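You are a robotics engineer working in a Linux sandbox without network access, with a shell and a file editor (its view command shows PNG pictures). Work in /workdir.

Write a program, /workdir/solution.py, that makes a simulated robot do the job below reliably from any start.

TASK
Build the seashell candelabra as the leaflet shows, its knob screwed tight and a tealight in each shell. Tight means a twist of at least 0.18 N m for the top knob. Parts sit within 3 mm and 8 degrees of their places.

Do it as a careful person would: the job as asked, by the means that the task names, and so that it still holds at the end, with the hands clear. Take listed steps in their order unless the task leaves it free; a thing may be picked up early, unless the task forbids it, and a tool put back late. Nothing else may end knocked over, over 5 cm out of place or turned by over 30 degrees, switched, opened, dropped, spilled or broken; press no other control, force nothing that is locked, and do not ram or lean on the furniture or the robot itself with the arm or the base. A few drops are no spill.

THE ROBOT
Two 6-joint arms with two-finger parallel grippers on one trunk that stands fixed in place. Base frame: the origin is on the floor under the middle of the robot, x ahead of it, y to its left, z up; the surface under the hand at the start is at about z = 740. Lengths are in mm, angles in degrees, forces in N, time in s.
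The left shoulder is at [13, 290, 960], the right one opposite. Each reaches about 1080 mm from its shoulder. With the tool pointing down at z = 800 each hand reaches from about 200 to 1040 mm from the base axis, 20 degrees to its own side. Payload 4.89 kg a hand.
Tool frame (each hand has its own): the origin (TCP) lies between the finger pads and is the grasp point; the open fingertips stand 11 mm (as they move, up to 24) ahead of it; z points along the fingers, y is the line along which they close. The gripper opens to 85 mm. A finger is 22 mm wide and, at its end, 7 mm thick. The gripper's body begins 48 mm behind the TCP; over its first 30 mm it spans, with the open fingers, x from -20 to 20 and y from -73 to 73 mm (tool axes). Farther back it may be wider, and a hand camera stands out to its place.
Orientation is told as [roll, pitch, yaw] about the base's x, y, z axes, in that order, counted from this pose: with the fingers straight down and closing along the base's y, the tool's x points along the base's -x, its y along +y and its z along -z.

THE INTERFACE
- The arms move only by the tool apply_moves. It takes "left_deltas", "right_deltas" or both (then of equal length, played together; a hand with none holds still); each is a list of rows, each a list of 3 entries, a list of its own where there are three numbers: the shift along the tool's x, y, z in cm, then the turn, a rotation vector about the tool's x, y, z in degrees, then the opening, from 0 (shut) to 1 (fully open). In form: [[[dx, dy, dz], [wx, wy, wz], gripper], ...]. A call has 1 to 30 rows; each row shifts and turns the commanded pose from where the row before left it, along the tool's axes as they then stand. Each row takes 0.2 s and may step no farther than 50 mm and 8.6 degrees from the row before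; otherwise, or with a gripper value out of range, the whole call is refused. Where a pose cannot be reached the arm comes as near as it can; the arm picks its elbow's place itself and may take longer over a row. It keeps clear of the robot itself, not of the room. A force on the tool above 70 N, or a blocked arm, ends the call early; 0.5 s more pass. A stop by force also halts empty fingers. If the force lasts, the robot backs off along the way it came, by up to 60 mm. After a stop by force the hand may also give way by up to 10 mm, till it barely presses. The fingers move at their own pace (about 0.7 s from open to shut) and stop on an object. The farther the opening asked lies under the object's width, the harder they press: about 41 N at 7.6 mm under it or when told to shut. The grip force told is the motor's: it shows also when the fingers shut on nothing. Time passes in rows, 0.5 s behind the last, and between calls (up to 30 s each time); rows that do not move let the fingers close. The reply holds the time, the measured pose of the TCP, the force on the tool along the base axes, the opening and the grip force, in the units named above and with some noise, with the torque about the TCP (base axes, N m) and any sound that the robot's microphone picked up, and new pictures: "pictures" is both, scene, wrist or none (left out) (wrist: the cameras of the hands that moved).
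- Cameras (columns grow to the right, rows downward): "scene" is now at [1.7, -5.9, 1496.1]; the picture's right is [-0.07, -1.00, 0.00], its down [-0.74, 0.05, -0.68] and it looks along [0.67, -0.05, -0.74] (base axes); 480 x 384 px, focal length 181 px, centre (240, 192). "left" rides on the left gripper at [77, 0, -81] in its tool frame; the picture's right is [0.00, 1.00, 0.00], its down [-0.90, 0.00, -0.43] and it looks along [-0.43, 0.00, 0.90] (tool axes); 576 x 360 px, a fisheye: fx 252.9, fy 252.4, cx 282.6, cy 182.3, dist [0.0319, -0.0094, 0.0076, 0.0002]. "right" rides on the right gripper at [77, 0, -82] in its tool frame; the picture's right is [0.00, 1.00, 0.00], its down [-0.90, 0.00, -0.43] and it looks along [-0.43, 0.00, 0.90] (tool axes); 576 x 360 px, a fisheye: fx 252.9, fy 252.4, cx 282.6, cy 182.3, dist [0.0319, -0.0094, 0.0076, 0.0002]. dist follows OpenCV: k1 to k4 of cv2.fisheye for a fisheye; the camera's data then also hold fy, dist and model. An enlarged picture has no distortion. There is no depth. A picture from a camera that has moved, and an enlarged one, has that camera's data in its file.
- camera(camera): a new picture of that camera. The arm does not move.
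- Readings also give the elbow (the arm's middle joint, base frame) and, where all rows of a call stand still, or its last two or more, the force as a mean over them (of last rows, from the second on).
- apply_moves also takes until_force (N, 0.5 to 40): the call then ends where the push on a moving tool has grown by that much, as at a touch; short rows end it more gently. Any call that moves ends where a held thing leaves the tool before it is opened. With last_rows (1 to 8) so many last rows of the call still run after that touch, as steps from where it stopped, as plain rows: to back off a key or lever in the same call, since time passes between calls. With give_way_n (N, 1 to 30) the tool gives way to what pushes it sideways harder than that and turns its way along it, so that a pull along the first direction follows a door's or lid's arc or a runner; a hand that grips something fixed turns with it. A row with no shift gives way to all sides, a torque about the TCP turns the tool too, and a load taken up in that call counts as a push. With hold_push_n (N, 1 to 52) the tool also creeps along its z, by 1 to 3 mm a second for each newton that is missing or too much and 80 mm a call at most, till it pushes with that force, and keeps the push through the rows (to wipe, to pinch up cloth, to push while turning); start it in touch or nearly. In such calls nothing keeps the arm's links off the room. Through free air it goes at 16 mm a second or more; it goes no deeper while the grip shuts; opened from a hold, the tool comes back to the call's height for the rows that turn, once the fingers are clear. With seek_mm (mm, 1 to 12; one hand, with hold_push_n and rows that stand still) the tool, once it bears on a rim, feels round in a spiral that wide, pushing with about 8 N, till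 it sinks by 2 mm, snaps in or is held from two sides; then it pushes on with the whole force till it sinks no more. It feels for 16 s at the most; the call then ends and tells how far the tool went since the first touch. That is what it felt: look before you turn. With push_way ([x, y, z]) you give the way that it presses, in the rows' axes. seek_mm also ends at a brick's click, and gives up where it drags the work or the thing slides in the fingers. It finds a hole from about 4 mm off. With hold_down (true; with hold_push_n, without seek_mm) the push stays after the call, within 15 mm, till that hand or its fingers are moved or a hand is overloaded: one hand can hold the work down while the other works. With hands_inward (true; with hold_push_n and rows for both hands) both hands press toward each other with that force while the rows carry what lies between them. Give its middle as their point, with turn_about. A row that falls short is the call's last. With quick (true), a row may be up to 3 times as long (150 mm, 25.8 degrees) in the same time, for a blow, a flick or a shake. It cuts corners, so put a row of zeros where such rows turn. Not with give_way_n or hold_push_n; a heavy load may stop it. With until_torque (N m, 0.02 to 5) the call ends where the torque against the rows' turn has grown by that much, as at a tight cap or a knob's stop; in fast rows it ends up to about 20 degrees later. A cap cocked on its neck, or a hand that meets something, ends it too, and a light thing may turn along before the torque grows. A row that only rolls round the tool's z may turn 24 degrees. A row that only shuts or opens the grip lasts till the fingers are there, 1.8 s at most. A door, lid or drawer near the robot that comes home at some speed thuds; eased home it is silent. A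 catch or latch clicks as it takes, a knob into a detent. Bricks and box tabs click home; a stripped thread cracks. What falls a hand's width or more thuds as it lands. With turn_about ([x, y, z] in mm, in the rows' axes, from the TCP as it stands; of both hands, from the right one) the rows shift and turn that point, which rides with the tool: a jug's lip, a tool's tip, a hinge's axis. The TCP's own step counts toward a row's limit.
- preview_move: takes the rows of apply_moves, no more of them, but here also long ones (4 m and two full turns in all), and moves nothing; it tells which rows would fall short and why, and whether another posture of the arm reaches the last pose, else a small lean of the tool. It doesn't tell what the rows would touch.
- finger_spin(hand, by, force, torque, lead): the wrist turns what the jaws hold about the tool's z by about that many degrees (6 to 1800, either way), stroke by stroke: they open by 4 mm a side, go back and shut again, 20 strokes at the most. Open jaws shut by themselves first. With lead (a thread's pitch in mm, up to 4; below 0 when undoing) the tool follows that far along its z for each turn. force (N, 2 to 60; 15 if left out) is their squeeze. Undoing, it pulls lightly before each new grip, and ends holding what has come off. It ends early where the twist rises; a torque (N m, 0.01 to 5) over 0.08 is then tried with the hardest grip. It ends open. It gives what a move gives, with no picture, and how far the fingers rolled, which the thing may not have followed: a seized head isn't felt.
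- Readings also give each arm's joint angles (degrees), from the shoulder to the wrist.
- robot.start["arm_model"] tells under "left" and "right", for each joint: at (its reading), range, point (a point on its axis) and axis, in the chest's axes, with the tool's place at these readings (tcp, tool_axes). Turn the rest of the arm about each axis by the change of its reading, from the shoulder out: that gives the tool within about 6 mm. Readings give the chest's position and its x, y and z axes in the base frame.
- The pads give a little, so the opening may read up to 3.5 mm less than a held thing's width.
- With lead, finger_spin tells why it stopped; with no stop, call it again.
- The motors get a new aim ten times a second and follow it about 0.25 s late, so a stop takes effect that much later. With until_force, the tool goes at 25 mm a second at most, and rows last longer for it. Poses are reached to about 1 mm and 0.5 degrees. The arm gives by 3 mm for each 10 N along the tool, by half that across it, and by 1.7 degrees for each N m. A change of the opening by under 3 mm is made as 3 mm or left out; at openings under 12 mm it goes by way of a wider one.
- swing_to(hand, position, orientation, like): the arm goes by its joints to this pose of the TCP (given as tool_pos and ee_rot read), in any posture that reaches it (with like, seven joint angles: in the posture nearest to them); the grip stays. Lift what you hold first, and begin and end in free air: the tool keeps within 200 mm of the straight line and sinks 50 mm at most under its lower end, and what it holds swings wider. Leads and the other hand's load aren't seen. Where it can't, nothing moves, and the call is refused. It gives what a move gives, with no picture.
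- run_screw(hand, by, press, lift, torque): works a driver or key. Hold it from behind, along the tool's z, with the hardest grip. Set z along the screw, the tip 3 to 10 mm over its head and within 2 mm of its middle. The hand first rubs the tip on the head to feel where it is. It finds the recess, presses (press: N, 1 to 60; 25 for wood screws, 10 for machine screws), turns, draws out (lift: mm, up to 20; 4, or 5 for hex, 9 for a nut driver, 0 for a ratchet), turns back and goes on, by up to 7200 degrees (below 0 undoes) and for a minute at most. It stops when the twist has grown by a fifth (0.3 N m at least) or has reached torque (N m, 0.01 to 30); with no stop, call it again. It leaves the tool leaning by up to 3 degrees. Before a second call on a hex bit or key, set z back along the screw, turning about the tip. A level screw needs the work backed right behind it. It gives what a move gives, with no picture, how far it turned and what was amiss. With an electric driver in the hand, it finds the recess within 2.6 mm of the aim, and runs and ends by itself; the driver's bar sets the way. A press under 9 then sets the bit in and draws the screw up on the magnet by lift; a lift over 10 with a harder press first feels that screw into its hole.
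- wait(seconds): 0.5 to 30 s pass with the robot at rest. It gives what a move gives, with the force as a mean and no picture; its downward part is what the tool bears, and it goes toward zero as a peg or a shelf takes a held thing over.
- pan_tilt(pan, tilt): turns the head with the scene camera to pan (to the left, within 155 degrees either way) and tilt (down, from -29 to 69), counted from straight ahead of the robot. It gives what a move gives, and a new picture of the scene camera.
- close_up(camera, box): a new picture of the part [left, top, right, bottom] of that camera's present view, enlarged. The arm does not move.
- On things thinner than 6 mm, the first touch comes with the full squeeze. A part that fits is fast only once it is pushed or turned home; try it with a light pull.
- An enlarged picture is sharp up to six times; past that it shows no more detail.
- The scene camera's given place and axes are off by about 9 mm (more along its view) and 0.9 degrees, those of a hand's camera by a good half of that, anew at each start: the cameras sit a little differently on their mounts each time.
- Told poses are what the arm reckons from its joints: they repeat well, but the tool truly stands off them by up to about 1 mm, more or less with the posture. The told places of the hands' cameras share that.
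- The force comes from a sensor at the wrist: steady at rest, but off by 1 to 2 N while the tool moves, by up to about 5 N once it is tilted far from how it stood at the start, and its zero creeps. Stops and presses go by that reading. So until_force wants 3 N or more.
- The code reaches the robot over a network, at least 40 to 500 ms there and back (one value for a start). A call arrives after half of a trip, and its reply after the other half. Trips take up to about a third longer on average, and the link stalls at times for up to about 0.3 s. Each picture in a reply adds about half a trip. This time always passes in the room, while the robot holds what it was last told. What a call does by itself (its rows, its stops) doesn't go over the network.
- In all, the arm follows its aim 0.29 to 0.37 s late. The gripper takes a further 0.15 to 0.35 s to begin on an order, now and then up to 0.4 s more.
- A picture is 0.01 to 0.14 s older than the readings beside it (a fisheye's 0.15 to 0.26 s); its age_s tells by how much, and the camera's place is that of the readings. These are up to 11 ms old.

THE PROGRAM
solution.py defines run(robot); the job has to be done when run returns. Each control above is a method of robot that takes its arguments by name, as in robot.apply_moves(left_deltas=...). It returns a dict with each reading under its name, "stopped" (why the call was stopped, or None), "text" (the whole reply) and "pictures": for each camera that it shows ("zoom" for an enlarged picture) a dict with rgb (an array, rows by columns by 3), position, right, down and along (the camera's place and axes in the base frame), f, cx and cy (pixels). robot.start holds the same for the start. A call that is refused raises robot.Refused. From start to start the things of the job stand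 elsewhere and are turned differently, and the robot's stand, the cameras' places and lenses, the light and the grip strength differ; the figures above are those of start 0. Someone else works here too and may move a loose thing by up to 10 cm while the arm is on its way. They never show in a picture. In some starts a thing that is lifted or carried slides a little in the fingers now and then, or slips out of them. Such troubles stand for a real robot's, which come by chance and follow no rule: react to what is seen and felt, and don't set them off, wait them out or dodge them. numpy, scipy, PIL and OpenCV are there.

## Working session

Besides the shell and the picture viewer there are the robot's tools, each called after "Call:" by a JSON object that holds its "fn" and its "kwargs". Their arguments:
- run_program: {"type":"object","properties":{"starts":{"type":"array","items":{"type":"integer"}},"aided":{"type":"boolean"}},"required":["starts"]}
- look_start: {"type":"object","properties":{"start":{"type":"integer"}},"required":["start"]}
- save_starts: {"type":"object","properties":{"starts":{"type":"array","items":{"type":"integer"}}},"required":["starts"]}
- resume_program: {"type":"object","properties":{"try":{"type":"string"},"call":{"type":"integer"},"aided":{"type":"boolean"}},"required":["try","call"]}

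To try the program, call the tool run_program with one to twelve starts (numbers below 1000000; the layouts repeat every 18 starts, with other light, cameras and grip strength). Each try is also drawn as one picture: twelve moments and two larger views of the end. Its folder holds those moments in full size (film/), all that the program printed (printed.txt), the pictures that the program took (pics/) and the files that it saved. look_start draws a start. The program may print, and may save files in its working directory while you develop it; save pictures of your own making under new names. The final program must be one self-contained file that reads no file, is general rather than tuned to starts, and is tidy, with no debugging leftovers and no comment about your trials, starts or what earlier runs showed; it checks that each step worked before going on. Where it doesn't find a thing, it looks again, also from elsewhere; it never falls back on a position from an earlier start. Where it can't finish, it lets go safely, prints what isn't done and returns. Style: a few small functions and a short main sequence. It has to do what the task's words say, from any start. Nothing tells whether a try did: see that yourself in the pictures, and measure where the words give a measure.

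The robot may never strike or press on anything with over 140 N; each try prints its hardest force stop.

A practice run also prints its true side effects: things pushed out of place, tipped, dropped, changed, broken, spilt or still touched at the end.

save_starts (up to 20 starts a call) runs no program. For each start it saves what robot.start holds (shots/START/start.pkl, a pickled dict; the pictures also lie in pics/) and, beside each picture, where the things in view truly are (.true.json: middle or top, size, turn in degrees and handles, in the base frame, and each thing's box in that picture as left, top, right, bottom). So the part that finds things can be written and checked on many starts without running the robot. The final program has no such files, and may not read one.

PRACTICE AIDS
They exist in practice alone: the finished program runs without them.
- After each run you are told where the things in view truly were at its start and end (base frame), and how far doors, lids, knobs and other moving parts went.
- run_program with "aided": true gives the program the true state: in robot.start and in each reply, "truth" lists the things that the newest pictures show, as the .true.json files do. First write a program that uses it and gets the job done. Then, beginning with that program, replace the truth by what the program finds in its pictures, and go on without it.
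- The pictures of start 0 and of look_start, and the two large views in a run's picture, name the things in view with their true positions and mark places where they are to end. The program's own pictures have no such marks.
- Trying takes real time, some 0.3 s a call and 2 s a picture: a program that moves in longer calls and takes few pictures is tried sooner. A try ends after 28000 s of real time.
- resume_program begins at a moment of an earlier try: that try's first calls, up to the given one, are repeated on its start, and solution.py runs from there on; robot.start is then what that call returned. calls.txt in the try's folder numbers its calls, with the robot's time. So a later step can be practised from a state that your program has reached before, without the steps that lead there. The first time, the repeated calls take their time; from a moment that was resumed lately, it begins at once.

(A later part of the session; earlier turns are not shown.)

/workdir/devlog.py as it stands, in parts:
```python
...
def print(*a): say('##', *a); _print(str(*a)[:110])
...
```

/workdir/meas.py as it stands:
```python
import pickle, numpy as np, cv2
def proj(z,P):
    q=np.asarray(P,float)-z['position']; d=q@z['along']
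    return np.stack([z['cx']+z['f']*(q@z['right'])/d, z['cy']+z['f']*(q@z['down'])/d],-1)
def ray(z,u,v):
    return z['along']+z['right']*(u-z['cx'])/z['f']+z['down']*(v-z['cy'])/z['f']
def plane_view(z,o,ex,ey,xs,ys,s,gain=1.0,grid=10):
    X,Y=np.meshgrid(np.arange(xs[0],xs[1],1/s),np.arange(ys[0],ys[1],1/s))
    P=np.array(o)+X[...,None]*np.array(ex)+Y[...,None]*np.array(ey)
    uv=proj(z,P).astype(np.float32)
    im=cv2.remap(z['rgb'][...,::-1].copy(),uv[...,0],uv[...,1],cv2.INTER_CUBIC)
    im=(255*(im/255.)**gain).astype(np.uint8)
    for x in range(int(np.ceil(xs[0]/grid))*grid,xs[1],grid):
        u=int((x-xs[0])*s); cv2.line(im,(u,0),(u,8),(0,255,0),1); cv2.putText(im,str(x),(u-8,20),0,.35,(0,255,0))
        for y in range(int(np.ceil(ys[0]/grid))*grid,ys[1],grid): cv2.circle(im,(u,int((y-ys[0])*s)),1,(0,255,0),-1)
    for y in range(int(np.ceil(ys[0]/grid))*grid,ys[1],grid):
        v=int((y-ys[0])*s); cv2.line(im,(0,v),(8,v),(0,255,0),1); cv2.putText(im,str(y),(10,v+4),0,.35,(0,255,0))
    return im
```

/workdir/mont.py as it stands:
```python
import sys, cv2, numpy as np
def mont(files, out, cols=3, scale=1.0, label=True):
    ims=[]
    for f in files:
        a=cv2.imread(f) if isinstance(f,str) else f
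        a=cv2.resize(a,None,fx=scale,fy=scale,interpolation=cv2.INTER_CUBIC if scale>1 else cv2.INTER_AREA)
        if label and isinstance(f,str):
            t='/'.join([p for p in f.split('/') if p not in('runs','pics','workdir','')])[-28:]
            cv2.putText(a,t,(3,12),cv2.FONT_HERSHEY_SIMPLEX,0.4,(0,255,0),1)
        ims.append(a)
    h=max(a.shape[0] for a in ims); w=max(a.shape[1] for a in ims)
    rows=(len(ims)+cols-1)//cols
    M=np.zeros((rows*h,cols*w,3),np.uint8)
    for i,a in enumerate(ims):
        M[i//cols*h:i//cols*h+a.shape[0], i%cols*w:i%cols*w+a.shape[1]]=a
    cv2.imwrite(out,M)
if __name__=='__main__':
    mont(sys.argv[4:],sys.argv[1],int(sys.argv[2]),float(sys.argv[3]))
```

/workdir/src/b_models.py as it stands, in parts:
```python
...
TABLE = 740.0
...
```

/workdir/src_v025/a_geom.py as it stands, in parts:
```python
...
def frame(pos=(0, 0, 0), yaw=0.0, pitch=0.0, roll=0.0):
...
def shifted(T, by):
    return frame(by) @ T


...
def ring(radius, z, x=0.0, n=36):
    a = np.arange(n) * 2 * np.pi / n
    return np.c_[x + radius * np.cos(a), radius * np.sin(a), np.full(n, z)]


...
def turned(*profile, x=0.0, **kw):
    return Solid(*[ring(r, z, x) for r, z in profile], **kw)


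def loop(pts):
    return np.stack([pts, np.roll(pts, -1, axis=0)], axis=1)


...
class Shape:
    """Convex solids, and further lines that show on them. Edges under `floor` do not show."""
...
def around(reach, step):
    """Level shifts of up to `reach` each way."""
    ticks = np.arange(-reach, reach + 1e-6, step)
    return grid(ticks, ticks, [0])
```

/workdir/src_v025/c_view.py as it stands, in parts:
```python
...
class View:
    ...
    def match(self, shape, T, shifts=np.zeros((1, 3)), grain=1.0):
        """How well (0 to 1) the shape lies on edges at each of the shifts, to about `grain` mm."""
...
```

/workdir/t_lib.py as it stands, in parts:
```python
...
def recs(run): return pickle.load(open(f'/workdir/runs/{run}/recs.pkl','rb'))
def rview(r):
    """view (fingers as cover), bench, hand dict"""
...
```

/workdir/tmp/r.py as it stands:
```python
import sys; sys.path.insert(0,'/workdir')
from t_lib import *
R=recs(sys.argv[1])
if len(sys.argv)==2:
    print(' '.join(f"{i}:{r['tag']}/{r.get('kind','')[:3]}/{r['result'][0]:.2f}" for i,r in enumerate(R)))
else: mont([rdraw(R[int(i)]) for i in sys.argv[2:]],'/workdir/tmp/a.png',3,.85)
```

```bash
cd /workdir && sed -n 184,212p runs/026_start404/log.txt | cut -c1-200; echo; sed -n 181,200p runs/026_start402/log.txt | cut -c1-200; echo; sed -n 330,375p runs/026_start410/log.txt | cut -c1-200; python3 tmp/r.py 026_start404 | tr ' ' '\n' | grep pur | head -12 | tr '\n' ' ';  python3 tmp/r.py 026_start402 | tr ' ' '\n' | grep pur | head -22 | tr '\n' ' '; python3 tmp/r.py 026_start410 | tr ' ' '\n' | grep pur | head -22 | tr '\n' ' '
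```

```text
[1074|1939] DROP purple shell from [466.6 -48.  896.8] turned -64
[1080|1957]   base 0.80 d [0.6 0.9] 0.4 | err [-0.3  0.3  0. ] yaw -0 tilt 0
[1080|2010] survey: missing []
[1080|2020]   have [('purple shell', 482, -71)] truth [(494, -71, 750, 179), (679, -203, 750, 0), (551, -183, 750, 0), (488, -272, 750, 0)]
[1105|2032]   locate purple shell 0.37 d [13.2 -0.5  0. ] -166.3 | err [ 1.1 -2.5  1. ] yaw -163 tilt 179
[1105|2032]   locate purple shell1 0.42 d [11. -4.  0.] -0.0 | err [-0.1 -1.6  1. ] yaw 3 tilt 179
[1105|2032]   locate purple shell1 0.42 d [11. -4.  0.] -0.0 | err [-0.1 -1.6  1. ] yaw 3 tilt 179
[1105|2032] ## fitting the purple shell: it does not lie where it was seen
[1112|2051]   base 0.80 d [-3.4  0.6] -0.0 | err [-0.3  0.1  0. ] yaw -0 tilt 0
[1112|2098] survey: missing []
[1112|2108]   have [('purple shell1', 491, -73)] truth [(494, -71, 750, 179), (679, -203, 750, 0), (551, -183, 750, 0), (488, -272, 750, 0)]
[1112|2114] step 9 purple shell1 at [491.1 -72.5] left (0, 15) tilt 40 cost 2.1 
[1139|2122]   locate purple shell 0.42 d [-11.5  -4.    0. ] -79.6 | err [-14.   -7.8   1. ] yaw -147 tilt 179
[1139|2125]   locate purple shell 0.44 d [-12.8  -7.2   0. ] 162.8 | err [-17.9  -8.1   1. ] yaw 96 tilt 179
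[1139|2125]   locate purple shell1 0.63 d [ 0.4 -1.2  0. ] 0.0 | err [-0.1 -2.8  1. ] yaw -67 tilt 179
[1139|2125]   locate purple shell1 0.63 d [ 0.4 -1.2  0. ] 0.0 | err [-0.1 -2.8  1. ] yaw -67 tilt 179
[1151|2134] ## fitting the purple shell: the fingers did not close on it
[1157|2157]   base 0.79 d [-3.4  0.6] 0.0 | err [-0.3  0.1  0. ] yaw -0 tilt 0
[1157|2200] survey: missing []
[1157|2208]   have [('purple shell1', 492, -74)] truth [(495, -71, 750, 179), (679, -203, 750, 0), (551, -183, 750, 0), (488, -272, 750, 0)]
[1157|2211] step 9 purple shell1 at [491.6 -73.8] left (0, 15) tilt 40 cost 2.1 
[1183|2217]   locate purple shell 0.42 d [-13.1  -6.2   0. ] 15.2 | err [-14.3  -8.4   1. ] yaw -53 tilt 179
[1183|2219]   locate purple shell 0.44 d [-12.1  -6.2   0. ] 141.6 | err [-17.3  -7.6   1. ] yaw 74 tilt 179
[1183|2219]   locate purple shell1 0.65 d [ 0.5 -0.5  0. ] -0.0 | err [-0.7 -3.3  1. ] yaw -68 tilt 179
[1183|2219]   locate purple shell1 0.65 d [ 0.5 -0.5  0. ] -0.0 | err [-0.7 -3.3  1. ] yaw -68 tilt 179
[1194|2228] ## fitting the purple shell: the fingers did not close on it
[1200|2246]   base 0.80 d [-3.4  0.6] 0.0 | err [-0.3  0.1  0. ] yaw -0 tilt 0
[1200|2280] survey: missing []
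[1200|2287]   have [('purple shell1', 492, -74)] truth [(495, -72, 750, 179), (679, -203, 750, 0), (551, -183, 750, 0), (488, -272, 750, 0)]

[ 984|1707] DROP purple shell from [ 550.9 -224.   905. ] turned 58
[ 990|1724]   base 0.79 d [ 1.6 -1.5] 0.2 | err [-0.3  0.6  0. ] yaw -0 tilt 0
[ 990|1754] survey: missing []
[ 990|1762]   have [('purple shell', 482, -63)] truth [(495, -64, 750, 179), (803, -321, 750, 0), (642, -421, 750, 0), (837, -220, 750, 0)]
[1014|1777]   locate purple shell 0.52 d [13.9 -1.9  0. ] -24.9 | err [2.  1.3 1. ] yaw 105 tilt 179
[1014|1777]   locate purple shell1 0.20 d [13.5 -0.4  0. ] 0.0 | err [0.6 3.1 1. ] yaw 130 tilt 179
[1014|1777]   locate purple shell1 0.20 d [13.5 -0.4  0. ] 0.0 | err [0.6 3.1 1. ] yaw 130 tilt 179
[1014|1780] step 9 purple shell at [496.  -64.8] left (0, 180) tilt 0 cost 3.2 
[1027|1791]   locate purple shell 0.45 d [3.8 6.6 0. ] -4.1 | err [5.9 7.8 1. ] yaw 101 tilt 179
[1027|1791]   locate purple shell1 0.57 d [-1.3  4.1  0. ] -0.0 | err [0.6 5.4 1. ] yaw 105 tilt 179
[1027|1791]   locate purple shell1 0.57 d [-1.3  4.1  0. ] -0.0 | err [0.6 5.4 1. ] yaw 105 tilt 179
[1027|1795] step 9 purple shell1 at [494.6 -60.7] left (0, 300) tilt 40 cost 2.0 
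[1034|1803]   locate purple shell 0.37 d [-17.2  -1.9   0. ] 65.0 | err [-19.1   3.2   1. ] yaw 170 tilt 179
[1034|1806]   locate purple shell 0.37 d [-14.8  -5.9   0. ] 176.7 | err [-16.3  -4.6   1. ] yaw -78 tilt 179
[1034|1806]   locate purple shell1 0.67 d [-3.  -1.8  0. ] -0.0 | err [-2.4  3.7  1. ] yaw 105 tilt 179
[1034|1806]   locate purple shell1 0.67 d [-3.  -1.8  0. ] -0.0 | err [-2.4  3.7  1. ] yaw 105 tilt 179
[1046|1815] ## fitting the purple shell: the fingers did not close on it
[1053|1835]   base 0.79 d [-2.4 -1.5] -0.0 | err [-0.3  0.6  0. ] yaw -0 tilt 0
[1053|1882] survey: missing []
[1053|1890]   have [('purple shell', 482, -63)] truth [(495, -64, 750, 179), (803, -321, 750, 0), (642, -421, 750, 0), (837, -220, 750, 0)]

[1245|2554]    ! finger_spin None 1070.0
[1309|2665]    ! finger_spin None 900.0
[1343|2722]    ! finger_spin the twist at the wrist rose to the torque asked for 204.0
[1343|2722]   knob at 162.0103975365763
[1346|2726]   locate knob 0.88 d [-0.4  0.   0. ] 0.0 
[1355|2736]   locate purple shell 0.90 d [-0.3 -0.9  0. ] 49.6 | err [0.  0.1 0. ] yaw -0 tilt 0
[1355|2737] step 9 purple shell at [ 796.9 -153.7] right (0, 140) tilt 20 cost 8.0 
[1366|2747]   locate purple shell 0.92 d [ 0.1 -0.   0. ] 0.2 | err [0.1 0.  0. ] yaw -0 tilt 0
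[1376|2756]    ! apply_moves stopped in row 7 (right hand): the held thing left the tool; the commanded pose is now the measured one 
[1376|2756] ## fitting the purple shell: the right hand was stopped on its way up: stopped in row 7 (right hand): the held thing left the tool; the commanded pose is now the measured one
[1382|2769]   base 0.78 d [0.9 0.2] 0.1 | err [-0.3  0.4  0. ] yaw 0 tilt 0
[1382|2796] survey: missing ['purple shell']
[1382|2803]   have [] truth [(832, -104, 750, 179), (538, -20, 750, 0), (963, -314, 750, 0), (735, -337, 750, 0)]
[1402|2807]   locate purple shell 0.05 d [-1.1  7.3  0. ] 6.1 | err [156.4  27.4  57. ] yaw -40 tilt 0
[1402|2807]   NOT SEATED
[1477|2879] ## fitting the purple shell: no purple shell can be reached
[1480|2890]   base 0.78 d [5. 0.] 6.0 | err [-0.2  0.2  0. ] yaw 0 tilt 0
[1480|2910] survey: missing ['purple shell']
[1480|2916]   have [] truth [(832, -104, 750, 179), (538, -20, 750, 0), (963, -314, 750, 0), (735, -337, 750, 0)]
[1498|2919]   locate purple shell 0.05 d [-1.6  8.9  0. ] 10.3 | err [155.9  28.6  57. ] yaw -36 tilt 0
[1498|2919]   NOT SEATED
[1572|2989] ## fitting the purple shell: no purple shell can be reached
[1575|2998]   base 0.78 d [5. 0.] 6.0 | err [-0.2  0.2  0. ] yaw 0 tilt 0
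[1575|3026] survey: missing ['purple shell']
[1575|3031]   have [] truth [(832, -104, 750, 179), (538, -20, 750, 0), (963, -314, 750, 0), (735, -337, 750, 0)]
[1592|3036]   locate purple shell 0.05 d [-1.2  8.5  0. ] 6.8 | err [156.3  28.3  57. ] yaw -40 tilt 0
[1592|3036]   NOT SEATED
[1667|3109] ## fitting the purple shell: no purple shell can be reached
[1670|3119]   base 0.78 d [5. 0.] 6.0 | err [-0.2  0.2  0. ] yaw 0 tilt 0
[1670|3135] survey: missing ['purple shell']
[1670|3139]   have [] truth [(832, -104, 750, 179), (538, -20, 750, 0), (963, -314, 750, 0), (735, -337, 750, 0)]
[1686|3143]   locate purple shell 0.06 d [-2.  9.  0.] 9.3 | err [155.5  28.8  57. ] yaw -37 tilt 0
[1686|3143]   NOT SEATED
[1760|3204] ## fitting the purple shell: no purple shell can be reached
[1764|3213]   base 0.78 d [5. 0.] 6.0 | err [-0.2  0.2  0. ] yaw 0 tilt 0
[1764|3234] survey: missing ['purple shell']
[1764|3239]   have [] truth [(832, -104, 750, 179), (538, -20, 750, 0), (963, -314, 750, 0), (735, -337, 750, 0)]
[1781|3243]   locate purple shell 0.05 d [-1.7  8.7  0. ] 9.7 | err [155.8  28.5  57. ] yaw -37 tilt 0
[1781|3243]   NOT SEATED
[1856|3306] ## fitting the purple shell: no purple shell can be reached
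[1859|3314]   base 0.78 d [5. 0.] 6.0 | err [-0.2  0.2  0. ] yaw 0 tilt 0
[1859|3329] survey: missing ['purple shell']
[1859|3335]   have [] truth [(832, -104, 750, 179), (538, -20, 750, 0), (963, -314, 750, 0), (735, -337, 750, 0)]
[1878|3338]   locate purple shell 0.05 d [1.5 0.7 0. ] 8.4 | err [159.   20.5  57. ] yaw -38 tilt 0
[1878|3338]   NOT SEATED
[1952|3406] ## fitting the purple shell: no purple shell can be reached
118:locate/pur/0.91 119:locate/pur/0.87 121:locate/pur/0.37 122:locate/pur/0.42 123:locate/pur/0.42 125:locate/pur/0.42 126:locate/pur/0.44 127:locate/pur/0.63 128:locate/pur/0.63 130:locate/pur/0.42 131:locate/pur/0.44 132:locate/pur/0.65 120:locate/pur/0.91 121:locate/pur/0.91 123:locate/pur/0.52 124:locate/pur/0.20 125:locate/pur/0.20 126:locate/pur/0.45 127:locate/pur/0.57 128:locate/pur/0.57 129:locate/pur/0.37 130:locate/pur/0.37 131:locate/pur/0.67 132:locate/pur/0.67 134:locate/pur/0.51 135:locate/pur/0.28 136:locate/pur/0.28 137:locate/pur/0.46 138:locate/pur/0.57 139:locate/pur/0.57 140:locate/pur/0.36 141:locate/pur/0.38 142:locate/pur/0.64 143:locate/pur/0.64 239:locate/pur/0.90 240:locate/pur/0.92 242:locate/pur/0.05 244:locate/pur/0.05 246:locate/pur/0.05 248:locate/pur/0.06 250:locate/pur/0.05 252:locate/pur/0.05 254:locate/pur/0.05 256:locate/pur/0.05 258:locate/pur/0.05 260:locate/pur/0.05 262:locate/pur/0.05 264:locate/pur/0.05 266:locate/pur/0.05 268:locate/pur/0.05 
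```

```bash
cd /workdir && python3 tmp/r.py 026_start402 124 127 131 135 138 142 && cp tmp/a.png tmp/a1.png && python3 tmp/r.py 026_start404 122 127 132 && cp tmp/a.png tmp/a2.png; ls runs/026_start402; grep -n "" runs/026_start402/calls.txt | awk -F: '$1>1' | grep -n "10[34][0-9]\." | cut -c1-260 | head -20
```

```text
calls.txt
film
film.png
log.txt
pics
printed.txt
recs.pkl
solution.py
297:298:298 1034.0 s apply_moves
298:299:299 1034.5 s close_up
299:300:300 1038.9 s apply_moves
300:301:301 1042.1 s apply_moves
301:302:302 1044.5 s apply_moves
302:303:303 1046.5 s apply_moves
303:304:304 1049.0 s apply_moves
```

View /workdir/tmp/a1.png

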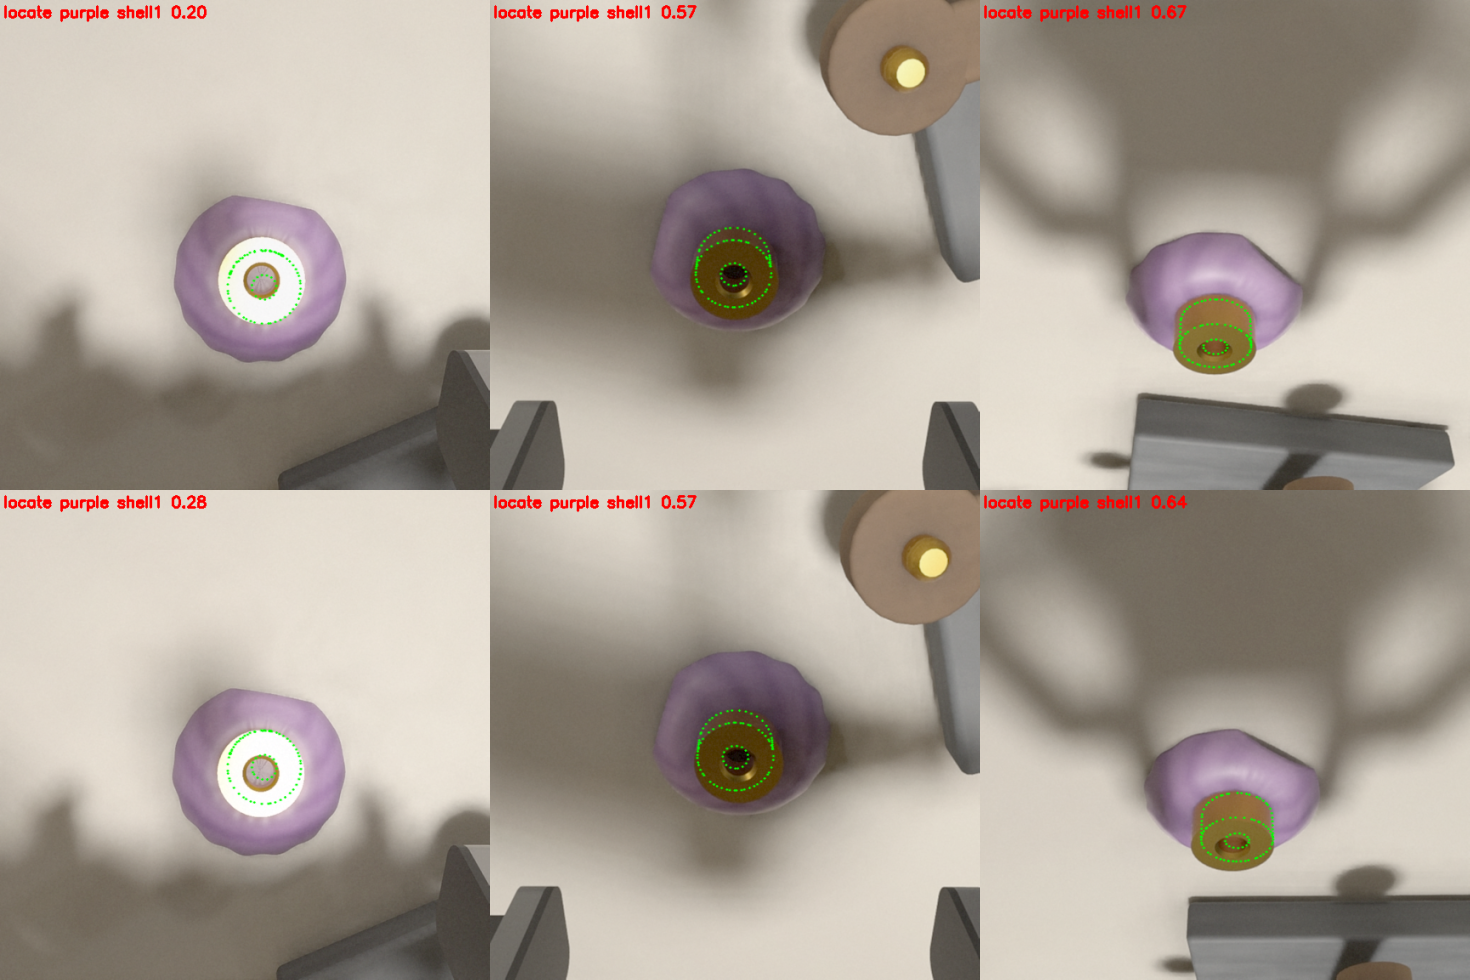

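```bash
cd /workdir && cat > tmp/g1.py <<'E'
import sys; sys.path.insert(0,'/workdir')
from t_lib import *
from scipy.optimize import minimize
for run,ids in (('026_start402',(124,127,131)),('026_start402',(135,138,142)),('026_start404',(122,127))):
    R=recs(run); V=[rview(R[i])[0] for i in ids]
    t=[t for t in R[ids[0]]['truth'] if 'shell' in t['name'] and t['tilt']>90][0]; print(t)
    best=[]
    for r in (12,12.5,13,13.5):
      for h in (19,20,21,22,23):
        S=Shape([turned((r,h-9),(r,h),drawn=False)],[loop(ring(r,h+.01))])
        sh=around(5,.5); T=frame([*t['centre'][:2],TABLE])
        sc=sum(v.match(S,T,sh,.5) for v in V)/len(V); best.append((round(float(sc.max()),2),r,h,sh[sc.argmax()]))
    best.sort(key=lambda b:-b[0]); print(best[:4])
    _,r,h,s=best[0]; T=shifted(T,s)
    print('hole',[(q,round(float(sum(v.match(Shape([],[loop(ring(q,h))]),T,grain=.4)[0] for v in V)/len(V)),2)) for q in (3.5,4,4.5,5,5.5,6)])
    print('foot bottom',[(q,[round(float(v.match(Shape([turned((r,h-q),(r,h),drawn=False)],[loop(ring(r+.2,h-q))]),T,grain=.4)[0]),2) for v in V[1:]]) for q in (7,8,9,10,11,12)])
E
python3 tmp/g1.py; ls runs/025_start311/pics | tail -5; ls runs/026_start410/pics | wc -l
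```

```text
{'name': 'shell dish', 'centre': [495.0, -64.0, 750.0], 'size': [54.0, 56.0, 20.0], 'yaw': -40.0, 'tilt': 179, 'foot_top_z': [739.0, 760.0]}
[(0.93, 13, 20, array([-1.5,  1.5,  0. ])), (0.91, 13, 19, array([-1.,  1.,  0.])), (0.9, 12.5, 19, array([-1.5,  1. ,  0. ])), (0.9, 12.5, 20, array([-1.5,  1.5,  0. ]))]
hole [(3.5, 0.5), (4, 0.6), (4.5, 0.63), (5, 0.68), (5.5, 0.78), (6, 0.76)]
foot bottom [(7, [0.7, 0.39]), (8, [0.83, 0.39]), (9, [0.88, 0.68]), (10, [0.88, 0.93]), (11, [0.86, 0.95]), (12, [0.79, 0.88])]
{'name': 'shell dish', 'centre': [495.0, -64.0, 750.0], 'size': [54.0, 56.0, 20.0], 'yaw': -40.0, 'tilt': 179, 'foot_top_z': [739.0, 760.0]}
[(0.93, 13, 20, array([-1.5,  1. ,  0. ])), (0.92, 13, 19, array([-1.,  1.,  0.])), (0.9, 12.5, 19, array([-1.,  1.,  0.])), (0.9, 12.5, 20, array([-1.5,  1. ,  0. ]))]
hole [(3.5, 0.58), (4, 0.6), (4.5, 0.61), (5, 0.7), (5.5, 0.79), (6, 0.77)]
foot bottom [(7, [0.55, 0.39]), (8, [0.75, 0.4]), (9, [0.84, 0.74]), (10, [0.88, 0.95]), (11, [0.87, 0.95]), (12, [0.83, 0.83])]
{'name': 'shell dish', 'centre': [494.0, -71.0, 750.0], 'size': [54.0, 56.0, 20.0], 'yaw': 67.0, 'tilt': 179, 'foot_top_z': [739.0, 760.0]}
[(0.92, 13, 19, array([ 0., -1.,  0.])), (0.92, 13, 20, array([-0.5, -1. ,  0. ])), (0.88, 12.5, 19, array([ 0., -1.,  0.])), (0.88, 13.5, 19, array([ 0., -1.,  0.]))]
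hole [(3.5, 0.6), (4, 0.68), (4.5, 0.69), (5, 0.73), (5.5, 0.75), (6, 0.7)]
foot bottom [(7, [0.33]), (8, [0.41]), (9, [0.77]), (10, [0.94]), (11, [0.94]), (12, [0.74])]
582_zoom.png
584_zoom.json
584_zoom.png
587_zoom.json
587_zoom.png
866
```

```bash
cd /workdir && sed -n 38,62p runs/026_start400/log.txt | cut -c1-160; sed -n 104,131p runs/026_start409/log.txt | cut -c1-160; sed -n 171,240p runs/026_start412/log.txt | cut -c1-160 | grep -v "base 0"; python3 - <<'E'
import sys; sys.path.insert(0,'/workdir')
from t_lib import *
for run in ('400','409','412'):
    R=recs('026_start'+run); print(run,' '.join(f"{i}:{r['kind']}/{r['result'][0]:.2f}" for i,r in enumerate(R) if r['tag']=='locate' and r['kind']=='arm3' )[:400])
E
```

```text
[ 231| 538]   have [('arm', 581, 61), ('arm', 778, 329), ('arm', 404, -206)] truth [(402, -201, 755, 90), (582, 61, 751, 0), (778, 327, 751, 0)]
[ 231| 540] step 3 arm at [ 404.  -206.4] right (-7, 180) tilt 20 cost 1.9 
[ 270| 547]   locate arm 0.31 d [-8.2  7.5  0. ] 3.2 | err [-6.2  2.2  1. ] yaw 4 tilt 90
[ 270| 548]   locate arm 0.32 d [-17.2  19.    0. ] -179.7 | err [-15.2  13.7   1. ] yaw -179 tilt 90
[ 270| 549]   locate arm1 0.51 d [-12.3   7.4   0. ] 88.1 | err [-10.4   2.1   1. ] yaw 89 tilt 90
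[ 270| 552]   locate arm1 0.51 d [-9.3 13.1  0. ] -90.2 | err [-7.3  7.7  1. ] yaw -89 tilt 90
[ 270| 553]   locate arm2 0.32 d [-11.4   9.5   0. ] 4.7 | err [-9.4  4.2  1. ] yaw 6 tilt 90
[ 270| 554]   locate arm2 0.29 d [-6.6  4.9  0. ] -177.6 | err [-4.6 -0.4  1. ] yaw -177 tilt 90
[ 270| 555]   locate arm3 0.53 d [-5.5  4.3  0. ] -0.9 | err [-3.5 -1.   1. ] yaw 0 tilt 90
[ 270| 556]   locate arm3 0.61 d [-5.   1.7  0. ] 179.1 | err [-3.  -3.7  1. ] yaw -180 tilt 90
[ 270| 557]   locate arm4 0.50 d [-12.4  10.6   0. ] -1.3 | err [-10.4   5.2   1. ] yaw -0 tilt 90
[ 270| 557]   locate arm4 0.71 d [-4.   2.2  0. ] 179.1 | err [-2.  -3.2  1. ] yaw -180 tilt 90
[ 270| 558] step 3 arm4 at [ 400.  -204.2] right (np.float64(7.000000000000001), 0) tilt 40 cost 3.6 
[ 278| 564]   locate arm 0.39 d [-13.1  17.1   0. ] -6.3 | err [-15.1  14.    1. ] yaw 174 tilt 90
[ 278| 565]   locate arm 0.35 d [-6.   6.9  0. ] -173.0 | err [-8.   3.7  1. ] yaw 7 tilt 90
[ 278| 567]   locate arm1 0.39 d [-11.3   7.2   0. ] -89.6 | err [-13.2   4.1   1. ] yaw 91 tilt 90
[ 278| 568]   locate arm1 0.38 d [ 10.1 -19.9   0. ] -91.6 | err [  8.1 -23.1   1. ] yaw 88 tilt 90
[ 278| 569]   locate arm2 0.33 d [ 4.5 -6.8  0. ] 0.9 | err [ 2.5 -9.9  1. ] yaw -179 tilt 90
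[ 278| 569]   locate arm2 0.41 d [-8.  9.  0.] 178.5 | err [-10.    5.8   1. ] yaw -1 tilt 90
[ 278| 570]   locate arm3 0.70 d [-1.4 -0.5  0. ] 0.1 | err [-3.3 -3.6  1. ] yaw -180 tilt 90
[ 278| 571]   locate arm3 0.59 d [-9.  12.7  0. ] 179.3 | err [-10.9   9.6   1. ] yaw -1 tilt 90
[ 278| 572]   locate arm4 0.76 d [-0.5  0.2  0. ] 0.1 | err [-2.5 -3.   1. ] yaw -180 tilt 90
[ 278| 572]   locate arm4 0.59 d [-10.7  11.4   0. ] 180.0 | err [-12.6   8.2   1. ] yaw 0 tilt 90
[ 293| 583] ## fitting the arm: the fingers did not close on it
[ 300| 596]   base 0.83 d [ 0.9 -0.8] -0.0 | err [-0.1 -0.2  0. ] yaw 0 tilt 0
[ 518| 953]   locate arm 0.35 d [ 0.6 -0.1  0. ] -0.2 | err [ 3.4 -2.   1. ] yaw -180 tilt 90
[ 518| 954]   locate arm 0.33 d [-0.8 -1.5  0. ] 178.9 | err [ 2.  -3.4  1. ] yaw -1 tilt 90
[ 518| 957]   locate arm1 0.48 d [-5.2 -1.3  0. ] -90.5 | err [-2.4 -3.2  1. ] yaw 90 tilt 90
[ 518| 960]   locate arm1 0.47 d [-3.9  0.1  0. ] -91.4 | err [-1.1 -1.8  1. ] yaw 89 tilt 90
[ 518| 961]   locate arm2 0.33 d [-6.2 -7.2  0. ] 1.3 | err [-3.3 -9.1  1. ] yaw -178 tilt 90
[ 518| 963]   locate arm2 0.35 d [-5.9 -6.8  0. ] 177.7 | err [-3.  -8.7  1. ] yaw -2 tilt 90
[ 518| 964]   locate arm3 0.67 d [-1.  -0.7  0. ] 0.0 | err [ 1.8 -2.6  1. ] yaw -180 tilt 90
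[ 518| 966]   locate arm3 0.54 d [2.  0.8 0. ] 179.9 | err [ 4.9 -1.1  1. ] yaw 0 tilt 90
[ 518| 967]   locate arm4 0.62 d [-0.2 -1.4  0. ] -0.0 | err [ 2.6 -3.4  1. ] yaw -180 tilt 90
[ 518| 968]   locate arm4 0.54 d [2.2 2.9 0. ] 179.9 | err [5. 1. 1.] yaw 0 tilt 90
[ 534| 978] ## fitting the arm: the fingers did not close on it
[ 540| 991]   base 0.76 d [ 1.1 -1.6] 0.2 | err [-1.2 -2.1  0. ] yaw 0 tilt 0
[ 540|1095] survey: missing []
[ 540|1113]   have [('arm', 882, 67), ('arm3', 737, 107)] truth [(734, 111, 755, 90), (865, 77, 764, 19)]
[ 540|1115] step 5 arm3 at [736.8 107.4] left (np.float64(6.999999999999999), 0) tilt 0 cost 4.9 restage [620. 120.]
[ 579|1120]   locate arm 0.33 d [1.9 1.9 0. ] 0.0 | err [ 4.7 -1.7  1. ] yaw -180 tilt 90
[ 579|1122]   locate arm 0.34 d [-7. -8.  0.] -179.2 | err [ -4.2 -11.7   1. ] yaw 1 tilt 90
[ 579|1125]   locate arm1 0.49 d [-15.4 -12.    0. ] -90.8 | err [-12.6 -15.6   1. ] yaw 89 tilt 90
[ 579|1127]   locate arm1 0.50 d [-8.  -3.8  0. ] -90.8 | err [-5.2 -7.4  1. ] yaw 89 tilt 90
[ 579|1128]   locate arm2 0.34 d [-8.3 -9.4  0. ] 0.1 | err [ -5.5 -13.1   1. ] yaw -180 tilt 90
[ 579|1129]   locate arm2 0.36 d [-0.8 -1.3  0. ] -179.7 | err [ 2. -5.  1.] yaw 1 tilt 90
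[ 579|1131]   locate arm3 0.67 d [-0.4  0.5  0. ] 0.2 | err [ 2.4 -3.2  1. ] yaw -180 tilt 90
[ 579|1133]   locate arm3 0.53 d [6.9 7.  0. ] -180.0 | err [9.7 3.4 1. ] yaw 0 tilt 90
[ 579|1134]   locate arm4 0.63 d [ 0.4 -0.3  0. ] 0.1 | err [ 3.2 -3.9  1. ] yaw -180 tilt 90
[ 579|1135]   locate arm4 0.50 d [-0.5  0.4  0. ] 180.0 | err [ 2.3 -3.2  1. ] yaw 0 tilt 90
[ 594|1146] ## fitting the arm: the fingers did not close on it
[ 600|1158]   base 0.76 d [ 1.  -1.6] 0.0 | err [-1.2 -2.1  0. ] yaw 0 tilt 0
[ 600|1252] survey: missing []
[ 694|2217]   have [('arm', 536, 98)] truth [(534, 92, 755, 90), (447, 94, 751, 0)]
[ 733|2222]   locate arm 0.15 d [-8.1  3.3  0. ] 1.4 | err [19.3 55.1 35.8] yaw 91 tilt 2
[ 733|2222]   locate arm 0.14 d [-7.9  3.9 -0. ] 2.3 | err [18.6 55.4 32.1] yaw 92 tilt 2
[ 733|2222]   NOT SEATED
[ 733|2224] step 5 arm at [535.8  97.6] left (8, 0) tilt 0 cost 4.7 
[ 736|2229]   locate arm 0.35 d [ 2.2 -1.8  0. ] 4.7 | err [4.  3.8 1. ] yaw -0 tilt 90
[ 736|2231]   locate arm 0.38 d [-3.7 -2.   0. ] -172.2 | err [-1.9  3.6  1. ] yaw -177 tilt 90
[ 736|2233]   locate arm1 0.45 d [-18.2   1.4   0. ] -85.5 | err [-16.4   6.9   1. ] yaw -91 tilt 90
[ 736|2235]   locate arm1 0.42 d [-13.    0.8   0. ] -93.4 | err [-11.2   6.3   1. ] yaw -98 tilt 90
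[ 736|2236]   locate arm2 0.37 d [-3.6 -1.8  0. ] 6.7 | err [-1.8  3.8  1. ] yaw 2 tilt 90
[ 736|2237]   locate arm2 0.37 d [-1.4 -1.6  0. ] -176.1 | err [0.4 4.  1. ] yaw 179 tilt 90
[ 736|2238]   locate arm3 0.57 d [-1.9 -1.3  0. ] 5.6 | err [-0.1  4.3  1. ] yaw 1 tilt 90
[ 736|2239]   locate arm3 0.63 d [-0.9 -2.2  0. ] -174.4 | err [0.8 3.3 1. ] yaw -179 tilt 90
[ 736|2240]   locate arm4 0.57 d [-1.9 -2.3  0. ] 5.6 | err [-0.1  3.3  1. ] yaw 1 tilt 90
[ 736|2241]   locate arm4 0.59 d [-0.9 -1.2  0. ] -174.4 | err [0.8 4.4 1. ] yaw -179 tilt 90
[ 736|2241] ## fitting the arm: no arm can be reached
[ 745|2575] survey: missing ['arm']
[ 745|2591]   have [('arm', 533, 98)] truth [(534, 92, 755, 90), (447, 94, 751, 0)]
[ 784|2597]   locate arm 0.14 d [-8.   3.9 -0. ] 1.9 | err [19.5 55.6 35.8] yaw 91 tilt 2
[ 784|2597]   locate arm 0.14 d [-8.  -1.5 -0. ] -3.7 | err [18.6 49.9 32.2] yaw 86 tilt 2
[ 784|2597]   NOT SEATED
[ 784|2599] step 5 arm at [532.8  97.6] left (8, 0) tilt 0 cost 7.4 
[ 788|2603]   locate arm 0.35 d [ 3.3 -1.3  0. ] 3.9 | err [2.1 4.3 1. ] yaw -1 tilt 90
[ 788|2604]   locate arm 0.36 d [-1.8 -1.8  0. ] -175.3 | err [-3.1  3.8  1. ] yaw 180 tilt 90
[ 788|2606]   locate arm1 0.43 d [-16.    1.5   0. ] -87.7 | err [-17.3   7.    1. ] yaw -93 tilt 90
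[ 788|2608]   locate arm1 0.39 d [-11.1   0.9   0. ] -93.7 | err [-12.3   6.4   1. ] yaw -99 tilt 90
[ 788|2609]   locate arm2 0.37 d [-0.5 -2.   0. ] 7.4 | err [-1.8  3.6  1. ] yaw 2 tilt 90
[ 788|2611]   locate arm2 0.37 d [ 1.8 -1.4  0. ] -176.5 | err [0.5 4.2 1. ] yaw 178 tilt 90
[ 788|2612]   locate arm3 0.57 d [ 1.7 -1.   0. ] 5.6 | err [0.5 4.6 1. ] yaw 1 tilt 90
[ 788|2613]   locate arm3 0.63 d [ 2.2 -2.   0. ] -174.5 | err [1.  3.6 1. ] yaw -179 tilt 90
[ 788|2614]   locate arm4 0.57 d [ 1.7 -2.1  0. ] 5.5 | err [0.5 3.5 1. ] yaw 1 tilt 90
[ 788|2616]   locate arm4 0.60 d [ 2.2 -0.9  0. ] -174.4 | err [1.  4.6 1. ] yaw -179 tilt 90
[ 788|2617] step 5 arm3 at [535.   95.6] left (np.float64(6.999999999999999), 180) tilt 0 cost 10.7 restage [620. 120.]
[ 795|2623]   locate arm 0.35 d [-4.3  0.7  0. ] 0.1 | err [-3.3  4.2  1. ] yaw -179 tilt 90
[ 795|2625]   locate arm 0.35 d [4.9 0.8 0. ] 180.0 | err [5.9 4.4 1. ] yaw 0 tilt 90
[ 795|2627]   locate arm1 0.38 d [-17.2  -2.8   0. ] -86.0 | err [-16.2   0.7   1. ] yaw 95 tilt 90
[ 795|2629]   locate arm1 0.43 d [6.  4.1 0. ] 91.9 | err [7.  7.6 1. ] yaw -88 tilt 90
[ 795|2630]   locate arm2 0.35 d [-1.4  0.7  0. ] -0.2 | err [-0.4  4.3  1. ] yaw -180 tilt 90
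[ 795|2631]   locate arm2 0.34 d [-6.2  0.6  0. ] -179.9 | err [-5.2  4.2  1. ] yaw 1 tilt 90
[ 795|2633]   locate arm3 0.66 d [-0.1  0.1  0. ] -0.0 | err [0.9 3.6 1. ] yaw -179 tilt 90
[ 795|2634]   locate arm3 0.55 d [-3.5  1.1  0. ] 179.8 | err [-2.5  4.6  1. ] yaw 0 tilt 90
[ 795|2635]   locate arm4 0.60 d [-0.1  1.1  0. ] -0.0 | err [0.9 4.6 1. ] yaw -179 tilt 90
[ 795|2636]   locate arm4 0.55 d [-3.6 -0.2  0. ] 179.9 | err [-2.6  3.3  1. ] yaw 0 tilt 90
[ 810|2646] ## fitting the arm: the fingers did not close on it
[ 816|2890] survey: missing ['arm']
[ 816|2907]   have [('arm', 516, 97)] truth [(533, 92, 755, 90), (447, 94, 751, 0)]
[ 855|2911]   locate arm 0.13 d [-8.1  2.4  0. ] 0.1 | err [19.4 54.1 35.8] yaw 90 tilt 2
[ 855|2911]   locate arm 0.13 d [-9.  -2.8 -0. ] -5.4 | err [17.5 48.6 32.1] yaw 84 tilt 2
[ 855|2911]   NOT SEATED
[ 855|2912] ## fitting the arm: no arm can be reached
[ 859|3106] survey: missing ['arm']
[ 859|3122]   have [('arm4', 533, 96)] truth [(533, 92, 755, 90), (447, 94, 751, 0)]
[ 897|3126]   locate arm 0.14 d [-7.6  2.4  0. ] -0.3 | err [19.9 54.2 35.8] yaw 89 tilt 2
[ 897|3126]   locate arm 0.13 d [-8.1 -0.2 -0. ] -2.4 | err [18.5 51.3 32.1] yaw 87 tilt 2
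[ 897|3126]   NOT SEATED
[ 897|3126] ## fitting the arm: no arm can be reached
[ 901|3264] survey: missing ['arm']
[ 901|3280]   have [('arm4', 511, 95)] truth [(533, 92, 755, 90), (447, 94, 751, 0)]
[ 940|3283]   locate arm 0.15 d [-7.9  3.3 -0. ] 1.8 | err [19.6 55.  35.8] yaw 91 tilt 2
[ 940|3283]   locate arm 0.13 d [-8.7  1.7 -0.1] 0.3 | err [17.9 53.2 32.1] yaw 90 tilt 2
[ 940|3283]   NOT SEATED
[ 940|3283] ## fitting the arm: no arm can be reached
[ 944|3436] survey: missing ['arm']
[ 944|3454]   have [('arm4', 499, 95)] truth [(533, 92, 755, 90), (447, 94, 751, 0)]
[ 982|3458]   locate arm 0.14 d [-8.  -2.4  0. ] -6.2 | err [19.5 49.4 35.8] yaw 83 tilt 2
400 27:arm3/0.53 28:arm3/0.61 37:arm3/0.70 38:arm3/0.59 48:arm3/0.55 49:arm3/0.56 58:arm3/0.69 59:arm3/0.59 69:arm3/0.48 70:arm3/0.58 79:arm3/0.69 80:arm3/0.58 90:arm3/0.50 91:arm3/0.60 100:arm3/0.69 101:arm3/0.58 111:arm3/0.51 112:arm3/0.60 121:arm3/0.69 122:arm3/0.59 132:arm3/0.51 133:arm3/0.60 142:arm3/0.69 143:arm3/0.60 153:arm3/0.49 154:arm3/0.60 163:arm3/0.69 164:arm3/0.59 174:arm3/0.51 175:arm3
409 27:arm3/0.29 28:arm3/0.31 38:arm3/0.36 39:arm3/0.38 48:arm3/0.36 49:arm3/0.37 66:arm3/0.81 67:arm3/0.59 76:arm3/0.67 77:arm3/0.54 87:arm3/0.67 88:arm3/0.53 98:arm3/0.74 99:arm3/0.57 108:arm3/0.64 109:arm3/0.53 119:arm3/0.69 120:arm3/0.52 129:arm3/0.66 130:arm3/0.54 140:arm3/0.70 141:arm3/0.50 150:arm3/0.66 151:arm3/0.52 161:arm3/0.68 162:arm3/0.47 171:arm3/0.67 172:arm3/0.54 182:arm3/0.76 183:arm3
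412 20:arm3/0.35 21:arm3/0.34 31:arm3/0.48 32:arm3/0.44 41:arm3/0.35 42:arm3/0.35 51:arm3/0.34 52:arm3/0.35 69:arm3/0.37 70:arm3/0.41 79:arm3/0.40 80:arm3/0.34 89:arm3/0.37 90:arm3/0.30 99:arm3/0.39 100:arm3/0.35 117:arm3/0.33 118:arm3/0.32 130:arm3/0.57 131:arm3/0.63 143:arm3/0.57 144:arm3/0.63 153:arm3/0.66 154:arm3/0.55 181:arm3/0.21 182:arm3/0.23 192:arm3/0.52 193:arm3/0.50 202:arm3/0.67 203:arm3/
```

```bash
cd /workdir && python3 tmp/r.py 026_start400 30 37 39 && cp tmp/a.png tmp/a1.png && python3 tmp/r.py 026_start409 76 98 182 && python3 -c "
import cv2,numpy as np
cv2.imwrite('tmp/a.png',np.vstack([cv2.imread('tmp/a1.png'),cv2.imread('tmp/a.png')]))"
```

```text
(no output)
```

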